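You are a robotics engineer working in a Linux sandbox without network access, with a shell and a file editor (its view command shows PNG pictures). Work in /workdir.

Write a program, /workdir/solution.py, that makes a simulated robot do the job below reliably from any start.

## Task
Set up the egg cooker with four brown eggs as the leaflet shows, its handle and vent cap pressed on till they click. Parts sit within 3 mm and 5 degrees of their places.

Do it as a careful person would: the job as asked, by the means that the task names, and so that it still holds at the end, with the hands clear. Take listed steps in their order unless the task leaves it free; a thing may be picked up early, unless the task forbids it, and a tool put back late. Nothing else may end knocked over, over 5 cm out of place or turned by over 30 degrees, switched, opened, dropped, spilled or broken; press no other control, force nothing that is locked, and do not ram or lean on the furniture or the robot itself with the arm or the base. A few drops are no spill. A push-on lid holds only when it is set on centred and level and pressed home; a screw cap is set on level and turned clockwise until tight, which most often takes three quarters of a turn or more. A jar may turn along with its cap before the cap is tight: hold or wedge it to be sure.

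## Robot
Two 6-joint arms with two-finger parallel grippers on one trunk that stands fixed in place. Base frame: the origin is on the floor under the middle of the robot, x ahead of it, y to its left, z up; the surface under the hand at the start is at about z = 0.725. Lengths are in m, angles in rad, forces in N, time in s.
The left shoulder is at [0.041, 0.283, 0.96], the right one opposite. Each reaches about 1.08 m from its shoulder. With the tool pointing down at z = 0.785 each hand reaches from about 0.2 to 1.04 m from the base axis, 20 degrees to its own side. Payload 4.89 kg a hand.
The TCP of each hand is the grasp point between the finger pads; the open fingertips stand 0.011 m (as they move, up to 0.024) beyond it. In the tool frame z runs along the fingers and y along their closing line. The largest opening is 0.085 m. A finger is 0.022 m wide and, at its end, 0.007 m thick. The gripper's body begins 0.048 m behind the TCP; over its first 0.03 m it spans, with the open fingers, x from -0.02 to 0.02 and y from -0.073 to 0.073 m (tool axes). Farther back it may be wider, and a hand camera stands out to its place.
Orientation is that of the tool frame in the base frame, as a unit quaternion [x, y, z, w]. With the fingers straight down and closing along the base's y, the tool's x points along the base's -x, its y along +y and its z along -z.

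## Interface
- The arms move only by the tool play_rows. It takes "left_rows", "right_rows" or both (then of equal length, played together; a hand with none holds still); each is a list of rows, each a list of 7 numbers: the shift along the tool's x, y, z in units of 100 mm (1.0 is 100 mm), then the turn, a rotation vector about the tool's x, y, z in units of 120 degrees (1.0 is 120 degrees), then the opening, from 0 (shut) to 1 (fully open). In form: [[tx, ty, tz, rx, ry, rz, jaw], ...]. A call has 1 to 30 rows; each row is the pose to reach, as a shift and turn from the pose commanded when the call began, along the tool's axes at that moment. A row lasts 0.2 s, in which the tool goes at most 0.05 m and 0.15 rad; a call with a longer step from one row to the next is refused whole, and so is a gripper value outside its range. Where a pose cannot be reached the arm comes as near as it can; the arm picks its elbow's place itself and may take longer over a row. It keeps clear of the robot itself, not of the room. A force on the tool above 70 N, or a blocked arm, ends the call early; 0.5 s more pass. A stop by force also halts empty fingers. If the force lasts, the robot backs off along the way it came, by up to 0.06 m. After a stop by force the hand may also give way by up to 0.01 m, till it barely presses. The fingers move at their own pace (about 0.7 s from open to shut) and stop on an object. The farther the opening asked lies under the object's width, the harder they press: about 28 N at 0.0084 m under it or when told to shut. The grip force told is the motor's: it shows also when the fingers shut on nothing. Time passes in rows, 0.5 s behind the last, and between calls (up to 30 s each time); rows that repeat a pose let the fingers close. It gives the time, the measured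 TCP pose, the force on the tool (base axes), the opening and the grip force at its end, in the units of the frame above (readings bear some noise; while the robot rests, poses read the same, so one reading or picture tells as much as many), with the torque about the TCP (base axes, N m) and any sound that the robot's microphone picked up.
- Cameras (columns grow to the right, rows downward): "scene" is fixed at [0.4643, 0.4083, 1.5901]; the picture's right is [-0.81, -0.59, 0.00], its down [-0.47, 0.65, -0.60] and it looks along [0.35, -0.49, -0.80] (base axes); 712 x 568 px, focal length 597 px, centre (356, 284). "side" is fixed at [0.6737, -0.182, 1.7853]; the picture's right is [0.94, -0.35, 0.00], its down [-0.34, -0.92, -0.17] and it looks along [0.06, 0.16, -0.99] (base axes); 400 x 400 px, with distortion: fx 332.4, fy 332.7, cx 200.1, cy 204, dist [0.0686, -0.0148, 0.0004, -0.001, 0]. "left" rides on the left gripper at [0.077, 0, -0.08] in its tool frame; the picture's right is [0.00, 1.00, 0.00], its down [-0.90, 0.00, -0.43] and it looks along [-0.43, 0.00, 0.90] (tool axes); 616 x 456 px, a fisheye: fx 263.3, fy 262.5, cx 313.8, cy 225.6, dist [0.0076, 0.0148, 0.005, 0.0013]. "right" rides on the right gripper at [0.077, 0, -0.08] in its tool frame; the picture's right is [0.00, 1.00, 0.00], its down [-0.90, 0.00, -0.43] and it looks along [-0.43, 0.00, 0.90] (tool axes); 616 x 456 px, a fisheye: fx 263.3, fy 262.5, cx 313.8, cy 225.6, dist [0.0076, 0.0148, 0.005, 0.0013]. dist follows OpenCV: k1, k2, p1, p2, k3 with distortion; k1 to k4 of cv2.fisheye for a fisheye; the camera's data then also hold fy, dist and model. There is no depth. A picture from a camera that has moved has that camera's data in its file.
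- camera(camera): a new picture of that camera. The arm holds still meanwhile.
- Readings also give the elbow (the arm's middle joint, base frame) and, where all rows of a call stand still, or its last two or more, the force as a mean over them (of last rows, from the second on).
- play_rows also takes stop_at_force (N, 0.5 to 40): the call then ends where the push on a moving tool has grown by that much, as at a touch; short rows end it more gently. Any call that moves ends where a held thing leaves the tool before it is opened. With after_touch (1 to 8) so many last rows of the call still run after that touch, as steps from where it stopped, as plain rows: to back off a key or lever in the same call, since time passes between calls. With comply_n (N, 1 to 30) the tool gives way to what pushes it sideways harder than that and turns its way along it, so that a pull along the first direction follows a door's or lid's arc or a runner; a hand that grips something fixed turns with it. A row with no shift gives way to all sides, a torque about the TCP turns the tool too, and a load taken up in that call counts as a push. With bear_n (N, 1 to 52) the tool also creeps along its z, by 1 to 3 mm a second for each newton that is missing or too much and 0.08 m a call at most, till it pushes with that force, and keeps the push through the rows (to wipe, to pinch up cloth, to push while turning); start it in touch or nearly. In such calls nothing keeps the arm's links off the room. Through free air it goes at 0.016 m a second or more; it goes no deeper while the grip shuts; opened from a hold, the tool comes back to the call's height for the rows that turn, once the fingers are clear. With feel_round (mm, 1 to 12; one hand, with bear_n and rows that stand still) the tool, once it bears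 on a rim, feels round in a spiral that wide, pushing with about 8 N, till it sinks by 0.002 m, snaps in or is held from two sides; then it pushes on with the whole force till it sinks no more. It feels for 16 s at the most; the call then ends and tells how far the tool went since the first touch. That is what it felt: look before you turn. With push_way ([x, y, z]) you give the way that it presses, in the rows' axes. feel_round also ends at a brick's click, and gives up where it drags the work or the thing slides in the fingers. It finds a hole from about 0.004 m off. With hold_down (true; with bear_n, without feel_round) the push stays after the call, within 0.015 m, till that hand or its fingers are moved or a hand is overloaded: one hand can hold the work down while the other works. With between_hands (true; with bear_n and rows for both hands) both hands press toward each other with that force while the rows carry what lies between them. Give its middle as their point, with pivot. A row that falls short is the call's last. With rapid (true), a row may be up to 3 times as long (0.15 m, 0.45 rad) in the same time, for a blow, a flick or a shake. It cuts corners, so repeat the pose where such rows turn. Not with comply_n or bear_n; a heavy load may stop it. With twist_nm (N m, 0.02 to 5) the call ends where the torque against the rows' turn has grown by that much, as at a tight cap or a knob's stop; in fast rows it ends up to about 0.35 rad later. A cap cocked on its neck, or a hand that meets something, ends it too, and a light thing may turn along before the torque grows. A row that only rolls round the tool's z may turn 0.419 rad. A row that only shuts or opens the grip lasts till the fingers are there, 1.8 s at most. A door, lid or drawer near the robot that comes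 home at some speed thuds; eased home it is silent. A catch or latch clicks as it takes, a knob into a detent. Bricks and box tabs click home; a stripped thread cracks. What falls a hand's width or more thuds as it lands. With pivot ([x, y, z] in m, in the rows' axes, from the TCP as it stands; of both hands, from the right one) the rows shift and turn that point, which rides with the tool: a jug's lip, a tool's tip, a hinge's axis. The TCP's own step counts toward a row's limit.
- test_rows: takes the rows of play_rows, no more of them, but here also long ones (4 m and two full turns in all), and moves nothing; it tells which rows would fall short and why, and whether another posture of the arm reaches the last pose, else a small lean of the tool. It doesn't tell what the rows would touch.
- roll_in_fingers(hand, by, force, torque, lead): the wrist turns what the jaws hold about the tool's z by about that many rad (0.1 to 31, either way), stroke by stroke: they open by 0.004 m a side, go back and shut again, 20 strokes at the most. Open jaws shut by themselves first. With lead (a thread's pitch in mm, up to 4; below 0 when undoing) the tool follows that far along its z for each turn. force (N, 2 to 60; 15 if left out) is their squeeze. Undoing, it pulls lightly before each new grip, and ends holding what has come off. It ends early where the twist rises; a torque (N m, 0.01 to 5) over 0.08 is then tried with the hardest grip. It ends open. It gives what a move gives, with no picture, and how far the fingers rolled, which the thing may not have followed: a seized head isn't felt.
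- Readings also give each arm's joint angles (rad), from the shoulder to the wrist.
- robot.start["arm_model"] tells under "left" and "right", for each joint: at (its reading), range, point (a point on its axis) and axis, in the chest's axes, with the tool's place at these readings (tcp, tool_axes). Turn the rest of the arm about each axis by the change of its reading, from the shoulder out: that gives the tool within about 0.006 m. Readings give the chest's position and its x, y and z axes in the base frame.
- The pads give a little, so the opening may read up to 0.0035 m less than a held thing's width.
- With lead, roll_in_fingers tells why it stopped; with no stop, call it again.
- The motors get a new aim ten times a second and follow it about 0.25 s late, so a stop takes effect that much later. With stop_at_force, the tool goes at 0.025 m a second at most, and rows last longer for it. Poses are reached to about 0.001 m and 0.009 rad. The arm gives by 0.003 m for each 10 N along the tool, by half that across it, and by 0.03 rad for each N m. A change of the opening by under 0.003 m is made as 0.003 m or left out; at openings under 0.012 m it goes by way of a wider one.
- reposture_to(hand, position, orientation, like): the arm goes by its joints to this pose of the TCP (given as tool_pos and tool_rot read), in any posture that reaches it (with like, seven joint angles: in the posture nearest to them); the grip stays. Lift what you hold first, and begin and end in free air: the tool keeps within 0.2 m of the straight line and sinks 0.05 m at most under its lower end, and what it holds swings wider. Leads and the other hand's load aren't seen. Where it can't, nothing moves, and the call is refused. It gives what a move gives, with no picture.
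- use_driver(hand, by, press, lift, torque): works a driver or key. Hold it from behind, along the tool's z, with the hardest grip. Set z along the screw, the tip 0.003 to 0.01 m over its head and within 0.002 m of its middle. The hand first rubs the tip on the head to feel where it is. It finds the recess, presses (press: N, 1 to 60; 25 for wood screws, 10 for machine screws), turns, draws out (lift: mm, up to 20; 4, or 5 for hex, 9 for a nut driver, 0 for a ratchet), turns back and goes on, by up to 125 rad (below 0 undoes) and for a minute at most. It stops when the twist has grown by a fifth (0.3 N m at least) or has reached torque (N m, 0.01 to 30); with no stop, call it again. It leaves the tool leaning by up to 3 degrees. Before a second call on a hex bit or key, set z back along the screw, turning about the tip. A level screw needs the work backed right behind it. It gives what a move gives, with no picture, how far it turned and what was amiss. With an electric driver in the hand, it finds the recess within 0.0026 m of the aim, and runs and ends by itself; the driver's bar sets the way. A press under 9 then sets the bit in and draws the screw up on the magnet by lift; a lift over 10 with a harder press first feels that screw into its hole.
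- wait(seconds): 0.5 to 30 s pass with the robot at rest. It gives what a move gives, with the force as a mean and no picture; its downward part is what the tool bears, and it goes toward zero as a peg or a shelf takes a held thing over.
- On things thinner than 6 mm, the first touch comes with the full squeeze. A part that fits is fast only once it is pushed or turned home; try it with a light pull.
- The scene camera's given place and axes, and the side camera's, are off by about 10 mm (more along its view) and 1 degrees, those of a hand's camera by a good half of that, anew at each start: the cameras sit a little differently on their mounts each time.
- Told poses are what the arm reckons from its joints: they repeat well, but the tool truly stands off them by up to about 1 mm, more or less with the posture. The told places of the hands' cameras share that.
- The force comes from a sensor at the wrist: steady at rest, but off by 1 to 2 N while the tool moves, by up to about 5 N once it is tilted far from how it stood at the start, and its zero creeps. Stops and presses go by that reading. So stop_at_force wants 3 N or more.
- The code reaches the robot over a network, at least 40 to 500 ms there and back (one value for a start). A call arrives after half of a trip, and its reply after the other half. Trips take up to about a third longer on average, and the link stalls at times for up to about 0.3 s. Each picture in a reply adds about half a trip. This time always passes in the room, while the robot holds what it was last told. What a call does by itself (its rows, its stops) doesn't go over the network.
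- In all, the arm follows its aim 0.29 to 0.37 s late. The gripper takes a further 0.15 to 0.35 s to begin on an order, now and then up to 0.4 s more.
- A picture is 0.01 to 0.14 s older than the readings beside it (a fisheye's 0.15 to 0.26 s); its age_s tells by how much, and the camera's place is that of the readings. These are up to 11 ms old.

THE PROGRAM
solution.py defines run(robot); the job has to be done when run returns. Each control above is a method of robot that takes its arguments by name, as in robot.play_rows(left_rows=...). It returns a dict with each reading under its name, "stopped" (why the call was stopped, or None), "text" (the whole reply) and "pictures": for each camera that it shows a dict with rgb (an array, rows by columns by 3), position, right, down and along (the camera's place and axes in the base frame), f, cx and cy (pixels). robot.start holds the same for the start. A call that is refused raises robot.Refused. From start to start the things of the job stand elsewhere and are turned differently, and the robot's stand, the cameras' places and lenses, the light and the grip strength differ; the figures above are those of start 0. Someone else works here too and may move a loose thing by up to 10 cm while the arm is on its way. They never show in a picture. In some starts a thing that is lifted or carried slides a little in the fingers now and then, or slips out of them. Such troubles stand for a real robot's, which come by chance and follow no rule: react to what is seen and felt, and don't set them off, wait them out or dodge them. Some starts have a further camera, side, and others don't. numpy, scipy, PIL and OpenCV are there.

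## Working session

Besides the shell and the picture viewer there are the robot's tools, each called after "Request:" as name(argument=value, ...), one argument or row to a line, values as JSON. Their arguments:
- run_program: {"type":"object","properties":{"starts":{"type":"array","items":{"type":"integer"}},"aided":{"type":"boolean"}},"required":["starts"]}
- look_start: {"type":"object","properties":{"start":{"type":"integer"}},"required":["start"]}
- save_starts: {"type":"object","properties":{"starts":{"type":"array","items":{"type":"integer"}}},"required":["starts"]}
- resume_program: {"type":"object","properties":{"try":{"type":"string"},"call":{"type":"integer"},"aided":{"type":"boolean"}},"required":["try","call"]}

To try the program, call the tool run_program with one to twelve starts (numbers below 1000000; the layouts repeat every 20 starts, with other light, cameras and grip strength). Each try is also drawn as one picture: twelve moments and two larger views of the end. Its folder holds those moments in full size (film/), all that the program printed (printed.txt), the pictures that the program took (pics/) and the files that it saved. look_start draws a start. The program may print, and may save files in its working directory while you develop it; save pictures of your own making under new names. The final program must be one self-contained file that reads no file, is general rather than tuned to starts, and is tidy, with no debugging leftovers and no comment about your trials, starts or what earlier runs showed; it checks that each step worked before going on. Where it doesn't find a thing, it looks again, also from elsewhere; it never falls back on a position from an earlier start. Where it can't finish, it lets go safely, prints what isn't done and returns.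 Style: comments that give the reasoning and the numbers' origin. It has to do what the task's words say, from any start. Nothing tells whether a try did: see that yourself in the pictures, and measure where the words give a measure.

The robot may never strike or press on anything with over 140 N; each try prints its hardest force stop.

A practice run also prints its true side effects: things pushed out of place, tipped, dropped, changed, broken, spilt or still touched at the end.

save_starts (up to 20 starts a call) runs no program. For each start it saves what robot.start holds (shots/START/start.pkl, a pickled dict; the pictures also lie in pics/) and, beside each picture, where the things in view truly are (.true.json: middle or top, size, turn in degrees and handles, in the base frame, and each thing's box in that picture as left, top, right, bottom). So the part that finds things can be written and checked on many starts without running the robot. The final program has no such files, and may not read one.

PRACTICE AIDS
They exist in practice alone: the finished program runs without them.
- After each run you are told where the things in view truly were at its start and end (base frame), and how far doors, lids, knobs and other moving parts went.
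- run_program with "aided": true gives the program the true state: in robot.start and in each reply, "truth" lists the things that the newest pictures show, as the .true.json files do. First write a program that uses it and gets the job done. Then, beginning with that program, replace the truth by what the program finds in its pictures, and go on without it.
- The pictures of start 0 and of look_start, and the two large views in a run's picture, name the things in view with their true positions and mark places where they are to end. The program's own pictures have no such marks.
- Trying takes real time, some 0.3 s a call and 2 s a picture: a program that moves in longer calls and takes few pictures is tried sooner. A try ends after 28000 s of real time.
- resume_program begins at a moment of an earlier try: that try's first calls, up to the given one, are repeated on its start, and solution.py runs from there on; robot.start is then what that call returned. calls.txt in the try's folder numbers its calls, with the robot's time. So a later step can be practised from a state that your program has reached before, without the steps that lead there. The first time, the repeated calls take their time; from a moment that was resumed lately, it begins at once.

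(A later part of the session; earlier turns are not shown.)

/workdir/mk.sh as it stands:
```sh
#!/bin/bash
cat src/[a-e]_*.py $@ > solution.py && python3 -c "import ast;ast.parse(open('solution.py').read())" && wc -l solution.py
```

```bash
cd /workdir; sed -n 1,330p src/d_job.py
```

```text
# ---------------------------------------------------------------- the parts

TABLE = 0.725  # from the task's text
BOARD = TABLE + 8 * MM  # the prep boards' top
RACK_SEAT, LID_SEAT = 50 * MM, 56 * MM  # the base's two ledges, over its foot
HANDLE_SEAT, EGG_SEAT = 14 * MM, 5.4 * MM  # the feet of handle and egg, over the rack's foot
CAP_SEAT = 98 * MM  # the cap's foot, over the lid's foot
CUP_RING = 44.5 * MM  # the cups lie on this circle, midway between the rows of dots
EGG_PIVOT = 21 * MM  # an egg rocks in its conical cup about this point of its axis

# Priors for the fits: deviations of three shifts and three turns.
STANDING = np.array([3 * MM, 3 * MM, 0.3 * MM, 1e-4, 1e-4, 1e-4])
ANY_HEIGHT = np.array([3 * MM, 3 * MM, 5 * MM, 1e-4, 1e-4, 1e-4])
LEANING = np.array([3 * MM, 3 * MM, 3 * MM, 6 * DEG, 6 * DEG, 1e-4])
IN_CUP = np.array([0.3 * MM, 0.3 * MM, 0.8 * MM, 8 * DEG, 8 * DEG, 1e-4])
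IN_FINGERS = np.array([3 * MM, 0.6 * MM, 3 * MM, 1 * DEG, 5 * DEG, 1e-4])  # in tool axes: the pads fix y and the roll
ANY_YAW = np.array([0, 0, 0, 0, 0, 10 * DEG])


class Part:
    """How a part is recognised and handled. Lengths in mm."""

    def __init__(self, shape, rests, grip, width, opening, squeeze, entry, score, support):
        self.shape, self.name = shape, shape.name
        self.rests = rests  # z of its foot where it is laid out
        self.grip = grip * MM  # the TCP's height over the foot, with the fingertips 2 to 3 mm clear of what is below
        self.width, self.opening, self.squeeze = width * MM, opening * MM, squeeze * MM
        self.entry = entry * MM  # at this height over its place it is still clear of the rim that takes it
        self.score, self.support = score, support  # least values of scan and fit; clutter stays below them


RACK_PART = Part(RACK, BOARD, grip=31, width=18, opening=26, squeeze=0, entry=18, score=0.35, support=None)
HANDLE_PART = Part(HANDLE, BOARD + 2 * MM, grip=74, width=19, opening=40, squeeze=0, entry=15, score=0.2, support=0.55)
# An egg is squeezed 4 mm under its width only: about half the gripper's force.
EGG_PART = Part(EGG, BOARD + 5.3 * MM, grip=44, width=41.5, opening=56, squeeze=37, entry=14, score=0.4, support=0.65)
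LID_PART = Part(LID, BOARD, grip=116, width=24.8, opening=50, squeeze=0, entry=13, score=0.3, support=0.6)
CAP_PART = Part(CAP, BOARD, grip=33.5, width=32, opening=50, squeeze=0, entry=14, score=0.4, support=0.4)


def see(part, views, guess, spread, axes=np.eye(3), others=()):
    """A part's pose near guess, or None if the pictures don't show it there."""
    if part is RACK_PART:
        return fit_dots(views[-1], match_dots(views[-1], guess, 0.015, 5), spread + ANY_YAW)
    middle = min(part.grip, part.shape.height) - 0.012  # where the pads hold it
    fit = fit_outline(views, part.shape, guess, spread, middle, others, axes)
    if fit.support < part.support or fit.seen < 0.35:
        return None
    if part is CAP_PART:
        return fit_dots(views[-1], match_vents(views[-1], fit.pose), np.maximum(spread, LEANING / 2) + ANY_YAW)
    return fit.pose


def button_azimuth(view, base):
    """Where round the base's wall its green button is, or None. The wall is unrolled from the picture."""
    towards = view.camera.p - base.p
    azimuths = np.arctan2(towards[1], towards[0]) + np.arange(-60, 60.1, 0.5) * DEG
    wall = np.array([[base.p + 84 * MM * heading(a) + h * UP for a in azimuths] for h in np.arange(10, 31) * MM])
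    green = greenness(sample(view.log, view.project(wall)))
    green = np.clip(green - np.median(green) - 0.08, 0, None) * view.sees(wall)
    column = green.sum(0)
    # The button is 16 mm wide: 11 degrees, or 22 columns.
    middle = int(np.argmax(ndimage.uniform_filter1d(column, 22)))
    near = slice(max(middle - 16, 0), middle + 17)
    if np.count_nonzero(green[:, near]) < 80 or not view.sees(wall[10, near]).all():
        return None
    return float(np.average(azimuths[near], weights=np.count_nonzero(green[:, near], 0)))


# ---------------------------------------------------------------- the job

class Job:
    def __init__(self, robot):
        self.left, self.right = Hand(robot, 'left'), Hand(robot, 'right')
        self.seen = {}  # where each part was last seen in this run
        self.base = self.rack = self.lid = None  # the cooker as last seen
        self.button = None  # (azimuth, where the base stood when it was read)
        self.top = BOARD + LID.height  # of the tallest thing in the working area

    # ------------------------------------------------------------ getting about

    def go(self, hand, point, R, opening=None):
        """Takes an empty hand to a pose: up, across at a height clear of everything, and down under guard."""
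        level = self.top + 0.036  # fingertips reach 24 mm beyond the TCP
        point = np.array(point, float)
        if apart(point, hand.aim.p) > 0.02:
            hand.rise(level)
            hand.move([*point[:2], max(level, point[2])], R, opening)
        if point[2] >= level:
            hand.move(point, R, opening)
        elif hand.move(point, R, opening, step=0.01, guard=5):
            hand.move(hand.aim.p + 0.03 * UP)
            raise Setback('the hand touched something on its way down')

    def look_from(self, hand, point, yaw=0.0, opening=None):
        self.go(hand, hand.within_reach(point), pointing_down(yaw), opening)
        return hand.look()

    def park(self, hand):
        """Back over the table's near edge, on the hand's own side, where the other arm has room."""
        point = hand.shoulder * [1, 0.8, 0] + [0.5, 0, TABLE + 0.25]
        if apart(point, hand.aim.p) > 0.02 or hand.aim.p[2] < point[2] - 0.02:
            self.go(hand, point, pointing_down())

    def take_turn(self, hand):
        self.park(self.right if hand is self.left else self.left)
        return hand

    def lookouts(self, hand, last):
        """Pictures to search in: from over the last sighting, then from all over the hand's half of the table."""
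        if last is not None:
            yield self.look_from(hand, [*last.p[:2], TABLE + 0.2], 0, hand.FULL_OPENING)
        side = np.sign(hand.shoulder[1])
        for x, y, yaw in ((0.8, 0.22, 0), (0.8, 0.03, 0), (0.7, 0.35, -1.2), (0.68, 0.1, 1.2), (0.85, 0.38, 0)):
            yield self.look_from(hand, [x, side * y, TABLE + 0.23], side * yaw, hand.FULL_OPENING)

    @staticmethod
    def candidates(view, shape, height, least, count=4):
        """Likely places of a part that stands upright at that height, in the patch of table under the camera."""
        under = view.camera.p + 0.06 * view.tool.R[:, 0] * -1
        return [pose for pose, score in scan(view, shape, Pose([*under[:2], height]), (0.19, 0.22), count)
                if score > least]

    # ------------------------------------------------------------ finding things

    def calibrate(self, hand, rack):
        """Finds how the hand's camera really sits (it is off by up to 15 mm), using the rack's dots."""
        views = [self.look_from(hand, rack.p + height * UP, yaw, hand.FULL_OPENING)
                 for yaw, height in ((0.9, 0.115), (-0.9, 0.1), (0, 0.085))]
        result = calibrate(views, hand.told_mount, rack)
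        if result is None:
            raise Setback("the camera's views of the rack don't agree")
        hand.mount, hand.calibrated = result[0], True
        return result[1]

    def find_rack(self, hand):
        for view in self.lookouts(hand, self.seen.get('rack')):
            for guess in self.candidates(view, RACK, BOARD, RACK_PART.score, 2):
                close = self.look_from(hand, guess.p + 0.115 * UP)
                match = match_dots(close, guess, 0.1, 9)
                if match is None:
                    continue
                self.seen['rack'] = match[0]
                rack = fit_dots(close, match, LEANING * 2 + ANY_YAW) if hand.calibrated else self.calibrate(hand, match[0])
                if rack is not None:
                    self.seen['rack'] = rack
                    return rack
        raise Unfinished("the rack can't be found")

    def inspect(self, hand, part, guess):
        """A close look from two sides at a part thought to stand near guess. Its pose, or None."""
        over = guess.p + (part.grip + 0.05) * UP
        first = self.look_from(hand, over, 0.8 * np.sign(hand.shoulder[1]), part.opening + 0.02)
        second = self.look_from(hand, over, 0, part.opening + 0.02)
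        for rough, score in scan(second, part.shape, guess, (0.015, 0.015), 2):
            pose = see(part, [second], rough, ANY_HEIGHT)
            pose = pose and see(part, [first, second], pose, LEANING)
            if pose:
                return pose
        return None

    def find(self, hand, part, wanted=lambda pose: True):
        """A loose part's pose. A part that is moved between two looks is searched for once more."""
        for _ in range(2):
            for view in self.lookouts(hand, self.seen.get(part.name)):
                for guess in filter(wanted, self.candidates(view, part.shape, part.rests, part.score, 8)[:6]):
                    pose = self.inspect(hand, part, guess)
                    if pose and wanted(pose):
                        self.seen[part.name] = pose
                        return pose
        raise Unfinished(f"the {part.name} can't be found standing anywhere")

    def see_base(self, view, shape=BASE_RIM, others=(), search=False):
        """Updates the base's place from a picture. False if it isn't in view where expected (or, searching, at all)."""
        guesses = [self.base] if not search else self.candidates(view, shape, TABLE, 0.2, 3)
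        for guess in guesses:
            fit = fit_outline([view], shape, guess, STANDING, others=others)
            if fit.support > 0.68 and fit.seen > 0.35:
                self.base = fit.pose
                return True
        return False

    def find_base(self, hand, shape):
        if self.base and self.see_base(self.look_from(hand, self.base.p + 0.16 * UP, 0, hand.FULL_OPENING), shape):
            return
        for view in self.lookouts(hand, self.base):
            for guess in self.candidates(view, shape, TABLE, 0.3, 2):
                if self.see_base(self.look_from(hand, guess.p + 0.16 * UP), shape, search=True):
                    return
        raise Unfinished("the cooker's base can't be found")

    def read_button(self, hand):
        """The direction of the base's front, which the leaflet shows in line with a row of the rack's dots."""
        if self.button and apart(self.button[1].p, self.base.p) < 2.5 * MM:
            return self.button[0]
        sides = [0, 55 * DEG, -55 * DEG]
        while sides:
            yaw = sides.pop(0)
            view = self.look_from(hand, self.base.p - 0.12 * heading(yaw) + 0.15 * UP, yaw, hand.FULL_OPENING)
            azimuth = button_azimuth(view, self.base)
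            if azimuth is not None:
                self.button = azimuth, self.base
                return azimuth
        raise Setback("the base's button isn't to be seen")

    def see_rack(self, view, reach=0.015):
        """Updates the pose of the rack in the base from a picture. False if too few of its dots show."""
        guess = self.rack or self.base.shifted(RACK_SEAT * UP)
        level = Pose([*guess.p[:2], TABLE + RACK_SEAT], turn(UP * guess.yaw))
        match = match_dots(view, level, reach, 5 if reach < 0.02 else 8)
        # With few dots in sight, height and tilt can't be told from the place, so they are taken as known.
        many = match is not None and len(match[1]) >= 10
        rack = fit_dots(view, match, (LEANING if many else STANDING) + ANY_YAW)
        if rack is None:
            return False
        if apart(rack.p, self.base.p) > 4 * MM:
            self.base = Pose([*rack.p[:2], TABLE])
        self.rack = rack
        return True

    def find_cooker(self, hand):
        """Looks down on the base with the rack in it. False if the rack isn't there."""
        for attempt in range(2):
            view = self.look_from(hand, [*self.base.p[:2], TABLE + 0.17], 0, hand.FULL_OPENING)
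            if self.see_rack(view) and self.see_base(view):
                return True
            if attempt == 0:
                self.find_base(hand, BASE_RIM)
        return False

    # ------------------------------------------------------------ picking up and setting down

    def pick(self, hand, part, pose, yaw, lift, raised=0.0):
        """Takes a part, last seen at pose, and lifts its foot to z = lift. Gives its pose in the tool frame."""
        upright = pose.tilt < 2.5 * DEG  # less is within the error of the fit
        axis = UP if upright else pose.axis
        for lean in np.arange(0, 25, 8) * DEG:  # leaning the fingers outward gains reach
            R = swing(UP, axis) @ pointing_down(yaw, lean)
            if hand.can_reach(Pose([*pose.p[:2], lift + part.grip], R)):
                break
        else:
            raise Unfinished(f'the {part.name} is out of reach')

        def grasp_point(p):
            return p.at(part.grip - 0.012 + raised) - 0.012 * R[:, 2]

        # The part may be moved at any time, so it is checked just above it and again with the fingers round it.
        self.go(hand, grasp_point(pose) - 0.036 * R[:, 2], R, part.opening)
        for height in (0.036, 0):
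            again = see(part, [hand.look()], pose, STANDING)
            if again is None or apart(again.p, pose.p) > 5 * MM:
                raise Setback(f'the {part.name} is no longer where it was seen')
            pose = again
            off_centre = apart(grasp_point(pose), hand.tool.p) > 1.5 * MM
            if (height or off_centre) and hand.move(grasp_point(pose), step=0.005, guard=4):
                raise Setback(f'a finger touched something beside the {part.name}')
        hand.set_fingers(part.squeeze)
        if abs(hand.gap - part.width) > 2.8 * MM:
            raise Setback(f'the fingers shut at {hand.gap / MM:.0f} mm, which is not the width of the {part.name}')
        hand.held_gap, self.seen[part.name] = hand.gap, pose
        held = hand.tool.inverse() @ pose
        held = held.shifted([0, -held.at(part.grip - 0.012)[1], 0])  # the fingers centre what they shut on
        hand.move(hand.aim.p + 0.02 * axis, step=0.005)  # straight out of its holder first
        hand.rise(lift + hand.tool.p[2] - (hand.tool @ held).p[2], step=0.012)
        return held

    def check_hold(self, part, view, held):
        """The part's pose in the tool frame as the picture shows it now; it may have slid since the last look."""
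        guess = view.tool @ held
        pose = see(part, [view], guess, LEANING if part is RACK_PART else IN_FINGERS, view.tool.R)
        for x, z in ((0, -1), (0, 1), (1, 0), (-1, 0)):
            if pose is None:
                pose = see(part, [view], guess.shifted(view.tool.R @ [x, 0, z] * 5 * MM), IN_FINGERS * 1.5, view.tool.R)
        return held if pose is None else view.tool.inverse() @ pose

    @staticmethod
    def tool_for(hand, part, held, place, yaw):
        """The tool pose that puts the held part upright with its foot at place."""
        R = pointing_down(yaw)
        # An egg's lean in the fingers is told only to about 2 degrees, the other parts' to half a degree.
        if Pose(place, R @ held.R).tilt > (4 if part is EGG_PART else 1.2) * DEG:
            R = swing(R @ held.axis, UP) @ R
        level = EGG_PIVOT if part is EGG_PART else 0.0  # the part of it that has to be centred
        return place + level * UP - R @ held.at(level), R

    def set_down(self, hand, part, held, target, refresh):
        """Carries a held part to its place and lowers it till it touches there.

        target(held) gives the place of its foot and the tool's yaw; refresh(view, held) updates what that rests on
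        and is False if the picture doesn't show it.
        """
        carry = (hand.tool @ held).p[2]

        def over(height):
            place, yaw = target(held)
            return self.tool_for(hand, part, held, np.r_[place[:2], height], yaw)

        for attempt in range(4):
            for _ in range(4):
                aimed = over(carry)
                hand.move(*aimed, step=0.03)
                view = hand.look()
                held = self.check_hold(part, view, held)
                if not refresh(view, held):
                    self.search_while_holding(hand, part, held)
                elif apart(over(carry)[0], aimed[0]) < 0.01:
                    break
            else:
                raise Setback(f"the {part.name}'s place isn't to be seen")
            seat = target(held)[0][2]
            if apart(over(carry)[0], hand.aim.p) > 2 * MM:
                hand.move(*over(carry))
            if not hand.move(*over(seat + part.entry), step=0.01, guard=4):
                view, before = hand.look(), target(held)[0]
                held = self.check_hold(part, view, held)
                # An egg hides most dots from this close; there the look from above has to do.
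                if (refresh(view, held) or part is EGG_PART) and apart(target(held)[0], before) < 3 * MM:
                    hand.move(*over(seat + part.entry - 3 * MM))
                    touched = hand.move(*over(seat - 5 * MM), step=0.002, guard=3.5)
                    held = self.check_hold(part, hand.look(), held)
                    if touched and (hand.tool @ held).p[2] < seat + 4 * MM:
                        return held
            hand.rise(carry + hand.tool.p[2] - (hand.tool @ held).p[2], step=0.01)
        raise Setback(f"the {part.name} doesn't go into its place")

    def search_while_holding(self, hand, part, held):
        """Looks for a base that was moved, from places where the load doesn't hide it."""
        side = np.sign(hand.shoulder[1])
        for shift in ([0, 0, 0], [0.02, 0.14 * side, 0], [-0.1, 0.05 * side, 0]):
```

```bash
cd /workdir; sed -n 331,700p src/d_job.py
```

```text
            if any(shift):
                hand.move(hand.within_reach(np.r_[(self.base.p + shift)[:2], hand.aim.p[2]]), step=0.03)
            view, old = hand.look(), self.base
            if self.see_base(view, others=[(part.shape, view.tool @ held)] * (part is not LID_PART), search=True):
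                self.rack = self.rack and self.rack.shifted(self.base.p - old.p)
                self.lid = self.lid and self.lid.shifted(self.base.p - old.p)
                return

    def press_home(self, hand, part):
        """Presses straight down, harder each time, till the click is heard. Push fits take 6 to 30 N."""
        for force in (14, 22, 30, 36):
            hand.play(hand.rows_to(hand.aim, 1.0) * 5, bear_n=force)
            if any(line.startswith('heard') and ('snap' in line or 'click' in line)
                   for line in hand.reply['text'].splitlines()):
                return True
        return False

    @staticmethod
    def release(hand, part, clearance):
        hand.let_go(min(part.opening, part.width + 0.012))
        hand.move(hand.aim.p - clearance * hand.aim.R[:, 2], step=0.015)

    def free_hand(self, hand):
        """After a setback: sets down what the hand still holds where it was taken from, opens, and lifts clear."""
        if hand.held_gap and self.taken_from:
            try:
                hand.rise(self.taken_from[1])
                hand.move([*self.taken_from[0].p[:2], hand.aim.p[2]], self.taken_from[0].R, step=0.03)
                hand.move(self.taken_from[0].p - 0.01 * UP, step=0.005, guard=4)
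            except Setback:
                pass
        hand.let_go(min(max(hand.opening, hand.gap + 0.01), hand.FULL_OPENING))
        hand.rise(self.top + 0.036, step=0.015)

    def transfer(self, hand, part, pose, yaw, lift, target, refresh, raised=0.0):
        held = self.pick(hand, part, pose, yaw, lift, raised)
        self.taken_from = Pose(hand.aim.p - (lift - pose.p[2]) * UP, hand.aim.R), hand.aim.p[2]
        return self.set_down(hand, part, held, target, refresh)

    # ------------------------------------------------------------ the leaflet's steps

    def draw_base_in(self, hand):
        """Slides the base towards the robot, no farther than it takes for the hand to reach the farthest cup."""
        reach = 0.905 - CUP_RING - 5 * MM  # fingers down, the arm reaches 0.905 m at the height eggs are carried
        for _ in range(3):
            self.find_base(hand, BASE if self.rack is None else BASE_RIM)
            if apart(self.base.p, hand.shoulder) < reach + 5 * MM:
                return
            x, y = self.base.p[:2]
            goal = hand.shoulder[0] + np.sqrt(max(reach ** 2 - (y - hand.shoulder[1]) ** 2, 0.3))
            # Shut fingers go inside, 8 mm over the heating plate, and meet the near wall 59 mm from the middle.
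            self.go(hand, [x - 0.035, y, TABLE + 0.1], pointing_down(), 0)
            if not self.see_base(hand.look(), BASE) or apart(self.base.p, (x, y)) > 5 * MM:
                continue
            self.go(hand, [x - 0.035, y, TABLE + 0.072], pointing_down())
            hand.move([goal - 0.059, y, TABLE + 0.072], step=0.005, guard=15)
            hand.move(hand.aim.p + [0.015, 0, 0.005])
            self.base = self.base.shifted([goal - x, 0, 0])
        raise Setback("the base doesn't come within reach")

    def rack_errors(self, hand):
        """How far the rack in the base is off: sideways, in height, in tilt and in turn."""
        front = self.read_button(hand)
        return (apart(self.rack.p, self.base.p), abs(self.rack.p[2] - TABLE - RACK_SEAT), self.rack.tilt,
                abs(wrap(self.rack.yaw - front, np.pi / 2)))

    def put_rack(self, attempt):
        hand = self.take_turn(self.left)
        if self.base is not None and self.rack_tried and self.find_cooker(hand):
            rack, lift = self.rack, TABLE + RACK_SEAT + RACK_PART.entry + 0.004
        else:
            self.rack = None
            rack, lift = self.find_rack(hand), TABLE + 0.082  # 11 mm over the eggs in their tray
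            self.draw_base_in(hand)
        front = self.read_button(hand)

        def target(held):
            rack_yaw = (Pose(UP, pointing_down()) @ held).yaw
            return self.base.at(RACK_SEAT), wrap(front - rack_yaw, np.pi / 2)

        def refresh(view, held):
            return self.see_base(view, others=[(RACK, view.tool @ held)])

        # The fingers close along a row of dots: only there is room for them between the cups.
        self.rack_tried = True
        held = self.transfer(hand, RACK_PART, rack, wrap(rack.yaw, np.pi / 2), lift, target, refresh)
        self.rack = hand.tool @ held
        self.release(hand, RACK_PART, 0.04)
        if not self.find_cooker(hand):
            raise Setback("the rack isn't in the base")
        # About half of what the task allows at first, so that the eggs have room too; later, what it allows.
        limits = (1.8 * MM, 1.5 * MM, 1.5 * DEG, 2.2 * DEG) if attempt < 3 else (2.7 * MM, 2 * MM, 2 * DEG, 4.5 * DEG)
        if np.any(np.array(self.rack_errors(hand)) > limits):
            raise Setback('the rack is off its place')

    def put_handle(self, attempt):
        hand = self.take_turn(self.right)
        if not hand.calibrated:
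            self.find_base(hand, BASE_RIM)
            match = match_dots(hand.look(), Pose(self.base.at(RACK_SEAT), self.rack.R), 0.04, 9)
            if match is None:
                raise Setback("the rack isn't to be seen")
            self.calibrate(hand, match[0])
            self.find_cooker(hand)
        handle = self.find(hand, HANDLE_PART)
        self.transfer(hand, HANDLE_PART, handle, 0, BOARD + LID.height + 0.006,
                      lambda held: (self.rack.at(HANDLE_SEAT), 0), lambda view, held: self.see_rack(view, 0.03))
        clicked = self.press_home(hand, HANDLE_PART)
        if not clicked:
            raise Setback("the handle didn't click")
        self.release(hand, HANDLE_PART, 0.04)
        self.top = TABLE + RACK_SEAT + HANDLE_SEAT + HANDLE.height
        if not self.find_cooker(hand):
            raise Setback("the rack isn't in the base")

    def cup(self, k):
        """Foot of the egg in cup k, and the tool's yaw there: the fingers close round the rack, clear of the handle."""
        azimuth = wrap(self.rack.yaw, np.pi / 2) + (-45, 45, -135, 135)[k] * DEG
        return self.rack.p + CUP_RING * heading(azimuth) + EGG_SEAT * UP, wrap(azimuth, np.pi)

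    def see_egg(self, hand, k):
        """The pose of the egg in cup k, from two slanting views that show its lean; None if there is no egg."""
        foot, yaw = self.cup(k)
        views = []
        for side in (-1, 1):
            across = np.clip(yaw * 0.5 + side * 45 * DEG, -90 * DEG, 90 * DEG)
            views.append(self.look_from(hand, [*(foot - 0.035 * heading(across))[:2], self.top + 0.036], across, hand.FULL_OPENING))
            self.see_rack(views[-1])
        others = [(EGG, Pose(self.cup(j)[0])) for j in self.filled if j != k] + [(HANDLE, Pose(self.rack.at(HANDLE_SEAT)))]
        fit = fit_outline(views, EGG, Pose(self.cup(k)[0]), IN_CUP, EGG_PIVOT, others + [(CUP, Pose(self.cup(k)[0]))],
                          windows=(8, 5, 3, 2, 1.2, 1))
        return fit.pose if fit.support > 0.6 else None

    def put_egg(self, attempt, k):
        hand = self.take_turn(self.left)
        if k == 0 and attempt == 0 or attempt:
            self.find_cooker(hand)

        def target(held):
            return self.cup(k)

        def refresh(view, held):
            return self.see_rack(view)

        egg = self.see_egg(hand, k) if attempt else None
        if egg is None:
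            egg = self.find(hand, EGG_PART, lambda pose: apart(pose.p, self.base.p) > BASE.radius)
            self.transfer(hand, EGG_PART, egg, 0, self.top + 0.006, target, refresh)
        else:
            self.transfer(hand, EGG_PART, egg, self.cup(k)[1], self.cup(k)[0][2] + 0.03, target, refresh,
                          raised=0.02 * np.sin(egg.tilt))
        self.release(hand, EGG_PART, 0.05)
        egg = self.see_egg(hand, k)
        if egg is None or egg.tilt > (3.2 if attempt < 3 else 4.5) * DEG:
            raise Setback("the egg doesn't stand upright in its cup")
        self.filled.append(k)

    def put_lid(self, attempt):
        hand = self.take_turn(self.right)
        self.find_cooker(hand)
        lid = self.find(hand, LID_PART)
        held = self.transfer(hand, LID_PART, lid, 0, self.top + 0.008, lambda held: (self.base.at(LID_SEAT), 0),
                             lambda view, held: self.see_base(view))
        self.lid = hand.tool @ held
        self.release(hand, LID_PART, 0.03)
        self.top = TABLE + LID_SEAT + LID.height
        self.seen['lid'] = self.lid
        views = [self.look_from(hand, [*self.lid.p[:2], self.top + 0.04], yaw, 0.07) for yaw in (-0.8, 0)]
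        self.see_base(views[-1])
        self.lid = see(LID_PART, views, self.lid, LEANING)
        if self.lid is None or np.linalg.norm(self.lid.p - self.base.at(LID_SEAT)) > 2.7 * MM or self.lid.tilt > 2.5 * DEG:
            raise Setback("the lid doesn't sit in the base")

    def put_cap(self, attempt):
        hand = self.take_turn(self.right)
        cap = self.find(hand, CAP_PART, lambda pose: apart(pose.p, self.base.p) > BASE.radius)

        def refresh(view, held):
            old = self.base
            if not self.see_base(view, others=[(CAP, view.tool @ held)]):
                return False
            if apart(old.p, self.base.p) > 1.5 * MM:
                self.lid = self.lid.shifted(self.base.p - old.p)
            return True

        self.transfer(hand, CAP_PART, cap, 0, self.top + 0.012, lambda held: (self.lid.at(CAP_SEAT), 0), refresh)
        if not self.press_home(hand, CAP_PART):
            raise Setback("the cap didn't click")
        self.release(hand, CAP_PART, 0.04)
        self.top = TABLE + LID_SEAT + CAP_SEAT + CAP.height
        view = hand.look()
        self.see_base(view)
        cap = see(CAP_PART, [view], Pose(self.lid.at(CAP_SEAT)), LEANING)
        if cap is None or np.linalg.norm(cap.p - self.base.at(LID_SEAT + CAP_SEAT)) > 3 * MM:
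            raise Unfinished("the cap clicked, but doesn't look to be in its place")

    def run(self):
        self.rack_tried, self.filled, self.taken_from = False, [], None
        steps = [('rack into the base', self.left, self.put_rack), ('handle into the rack', self.right, self.put_handle)]
        steps += [(f'egg {k + 1} into its cup', self.left, lambda attempt, k=k: self.put_egg(attempt, k)) for k in range(4)]
        steps += [('lid onto the base', self.right, self.put_lid), ('vent cap onto the lid', self.right, self.put_cap)]
        try:
            while steps:
                name, hand, step = steps[0]
                for attempt in range(6):
                    try:
                        step(attempt)
                        break
                    except Setback as setback:
                        print(f'{name}: {setback}')
                        self.free_hand(hand)
                else:
                    raise Unfinished('too many setbacks')
                steps.pop(0)
            print('The egg cooker is set up.')
        except Unfinished as reason:
            print(f'Stopped: {reason}. Not done: ' + ', '.join(step[0] for step in steps))
            self.free_hand(steps[0][1])
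        for hand in (self.left, self.right):
            self.park(hand)


def run(robot):
    Job(robot).run()
```

```bash
cd /workdir; ./mk.sh zdev.py
```

```text
1237 solution.py
```

Request:
run_program(
  starts=[2,3],
  aided=true,
)

```text
start 2: the program ran to its end; ended at 571 s after 351 calls; force stops 0; side effects: none; picture: runs/010_start2/film.png
truly, at the start (base frame, m): egg cooker base middle [0.851, -0.067, 0.757], turned -111.0 degrees; egg rack middle [0.825, 0.172, 0.745], turned -88.0 degrees; brown egg middle [0.631, 0.213, 0.767], turned -88.0 degrees; brown egg middle [0.705, 0.215, 0.767], turned -88.0 degrees; brown egg middle [0.633, 0.138, 0.767], turned -88.0 degrees; brown egg middle [0.708, 0.14, 0.767], turned -88.0 degrees; dome lid middle [0.823, -0.308, 0.786], turned -91.0 degrees; rack handle middle [0.669, -0.245, 0.769], turned -91.0 degrees; steam vent cap middle [0.667, -0.355, 0.745], turned -91.0 degrees; grey prep board middle [0.763, -0.307, 0.735], turned -91.0 degrees; white prep board middle [0.749, 0.179, 0.741], turned -88.0 degrees
truly, at the end (base frame, m): egg cooker base middle [0.765, -0.073, 0.757], turned -116.0 degrees; egg rack middle [0.765, -0.071, 0.787], turned -119.0 degrees; brown egg middle [0.722, -0.084, 0.809], turned -72.0 degrees; brown egg middle [0.778, -0.113, 0.809], turned -162.0 degrees; brown egg middle [0.753, -0.029, 0.809], turned -162.0 degrees; brown egg middle [0.808, -0.059, 0.809], turned -72.0 degrees; dome lid middle [0.766, -0.073, 0.834], turned -90.0 degrees; rack handle middle [0.765, -0.071, 0.823], turned -91.0 degrees; steam vent cap middle [0.667, -0.355, 0.745], turned -91.0 degrees; grey prep board middle [0.763, -0.307, 0.735],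 turned -91.0 degrees; white prep board middle [0.749, 0.179, 0.741], turned -88.0 degrees; yellow beaker middle [0.885, -0.55, 0.769], turned -90.0 degrees
lid onto the base: the lid doesn't sit in the base
Stopped: the lid can't be found standing anywhere. Not done: lid onto the base, vent cap onto the lid

start 3: the program ran to its end; ended at 586 s after 419 calls; force stops 0; side effects: none; picture: runs/010_start3/film.png
truly, at the start (base frame, m): egg cooker base middle [0.821, -0.061, 0.757], turned -79.0 degrees; egg rack middle [0.893, 0.183, 0.745], turned -91.0 degrees; brown egg middle [0.702, 0.235, 0.767], turned -91.0 degrees; brown egg middle [0.777, 0.233, 0.767], turned -91.0 degrees; brown egg middle [0.7, 0.16, 0.767], turned -91.0 degrees; brown egg middle [0.775, 0.158, 0.767], turned -91.0 degrees; dome lid middle [0.889, -0.308, 0.786], turned -89.0 degrees; rack handle middle [0.734, -0.25, 0.769], turned -89.0 degrees; steam vent cap middle [0.735, -0.36, 0.745], turned -89.0 degrees; grey prep board middle [0.829, -0.309, 0.735], turned -89.0 degrees; white prep board middle [0.818, 0.195, 0.741], turned -91.0 degrees
truly, at the end (base frame, m): egg cooker base middle [0.772, -0.062, 0.757], turned -81.0 degrees; egg rack middle [0.772, -0.062, 0.787], turned -79.0 degrees; brown egg middle [0.808, -0.086, 0.809], turned -126.0 degrees; brown egg middle [0.734, -0.037, 0.809], turned -131.0 degrees; brown egg middle [0.796, -0.025, 0.809], turned -36.0 degrees; brown egg middle [0.747, -0.099, 0.809], turned -35.0 degrees; dome lid middle [0.772, -0.062, 0.834], turned -90.0 degrees; rack handle middle [0.772, -0.062, 0.823], turned -89.0 degrees; steam vent cap middle [0.772, -0.062, 0.891], turned -89.0 degrees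; grey prep board middle [0.829, -0.309, 0.735], turned -89.0 degrees; white prep board middle [0.818, 0.194, 0.741], turned -91.0 degrees; yellow beaker middle [0.885, -0.55, 0.769], turned -90.0 degrees
rack into the base: it slipped out of the fingers
egg 2 into its cup: the egg doesn't stand upright in its cup
egg 2 into its cup: the egg is no longer where it was seen
egg 3 into its cup: the egg doesn't stand upright in its cup
The egg cooker is set up.
```

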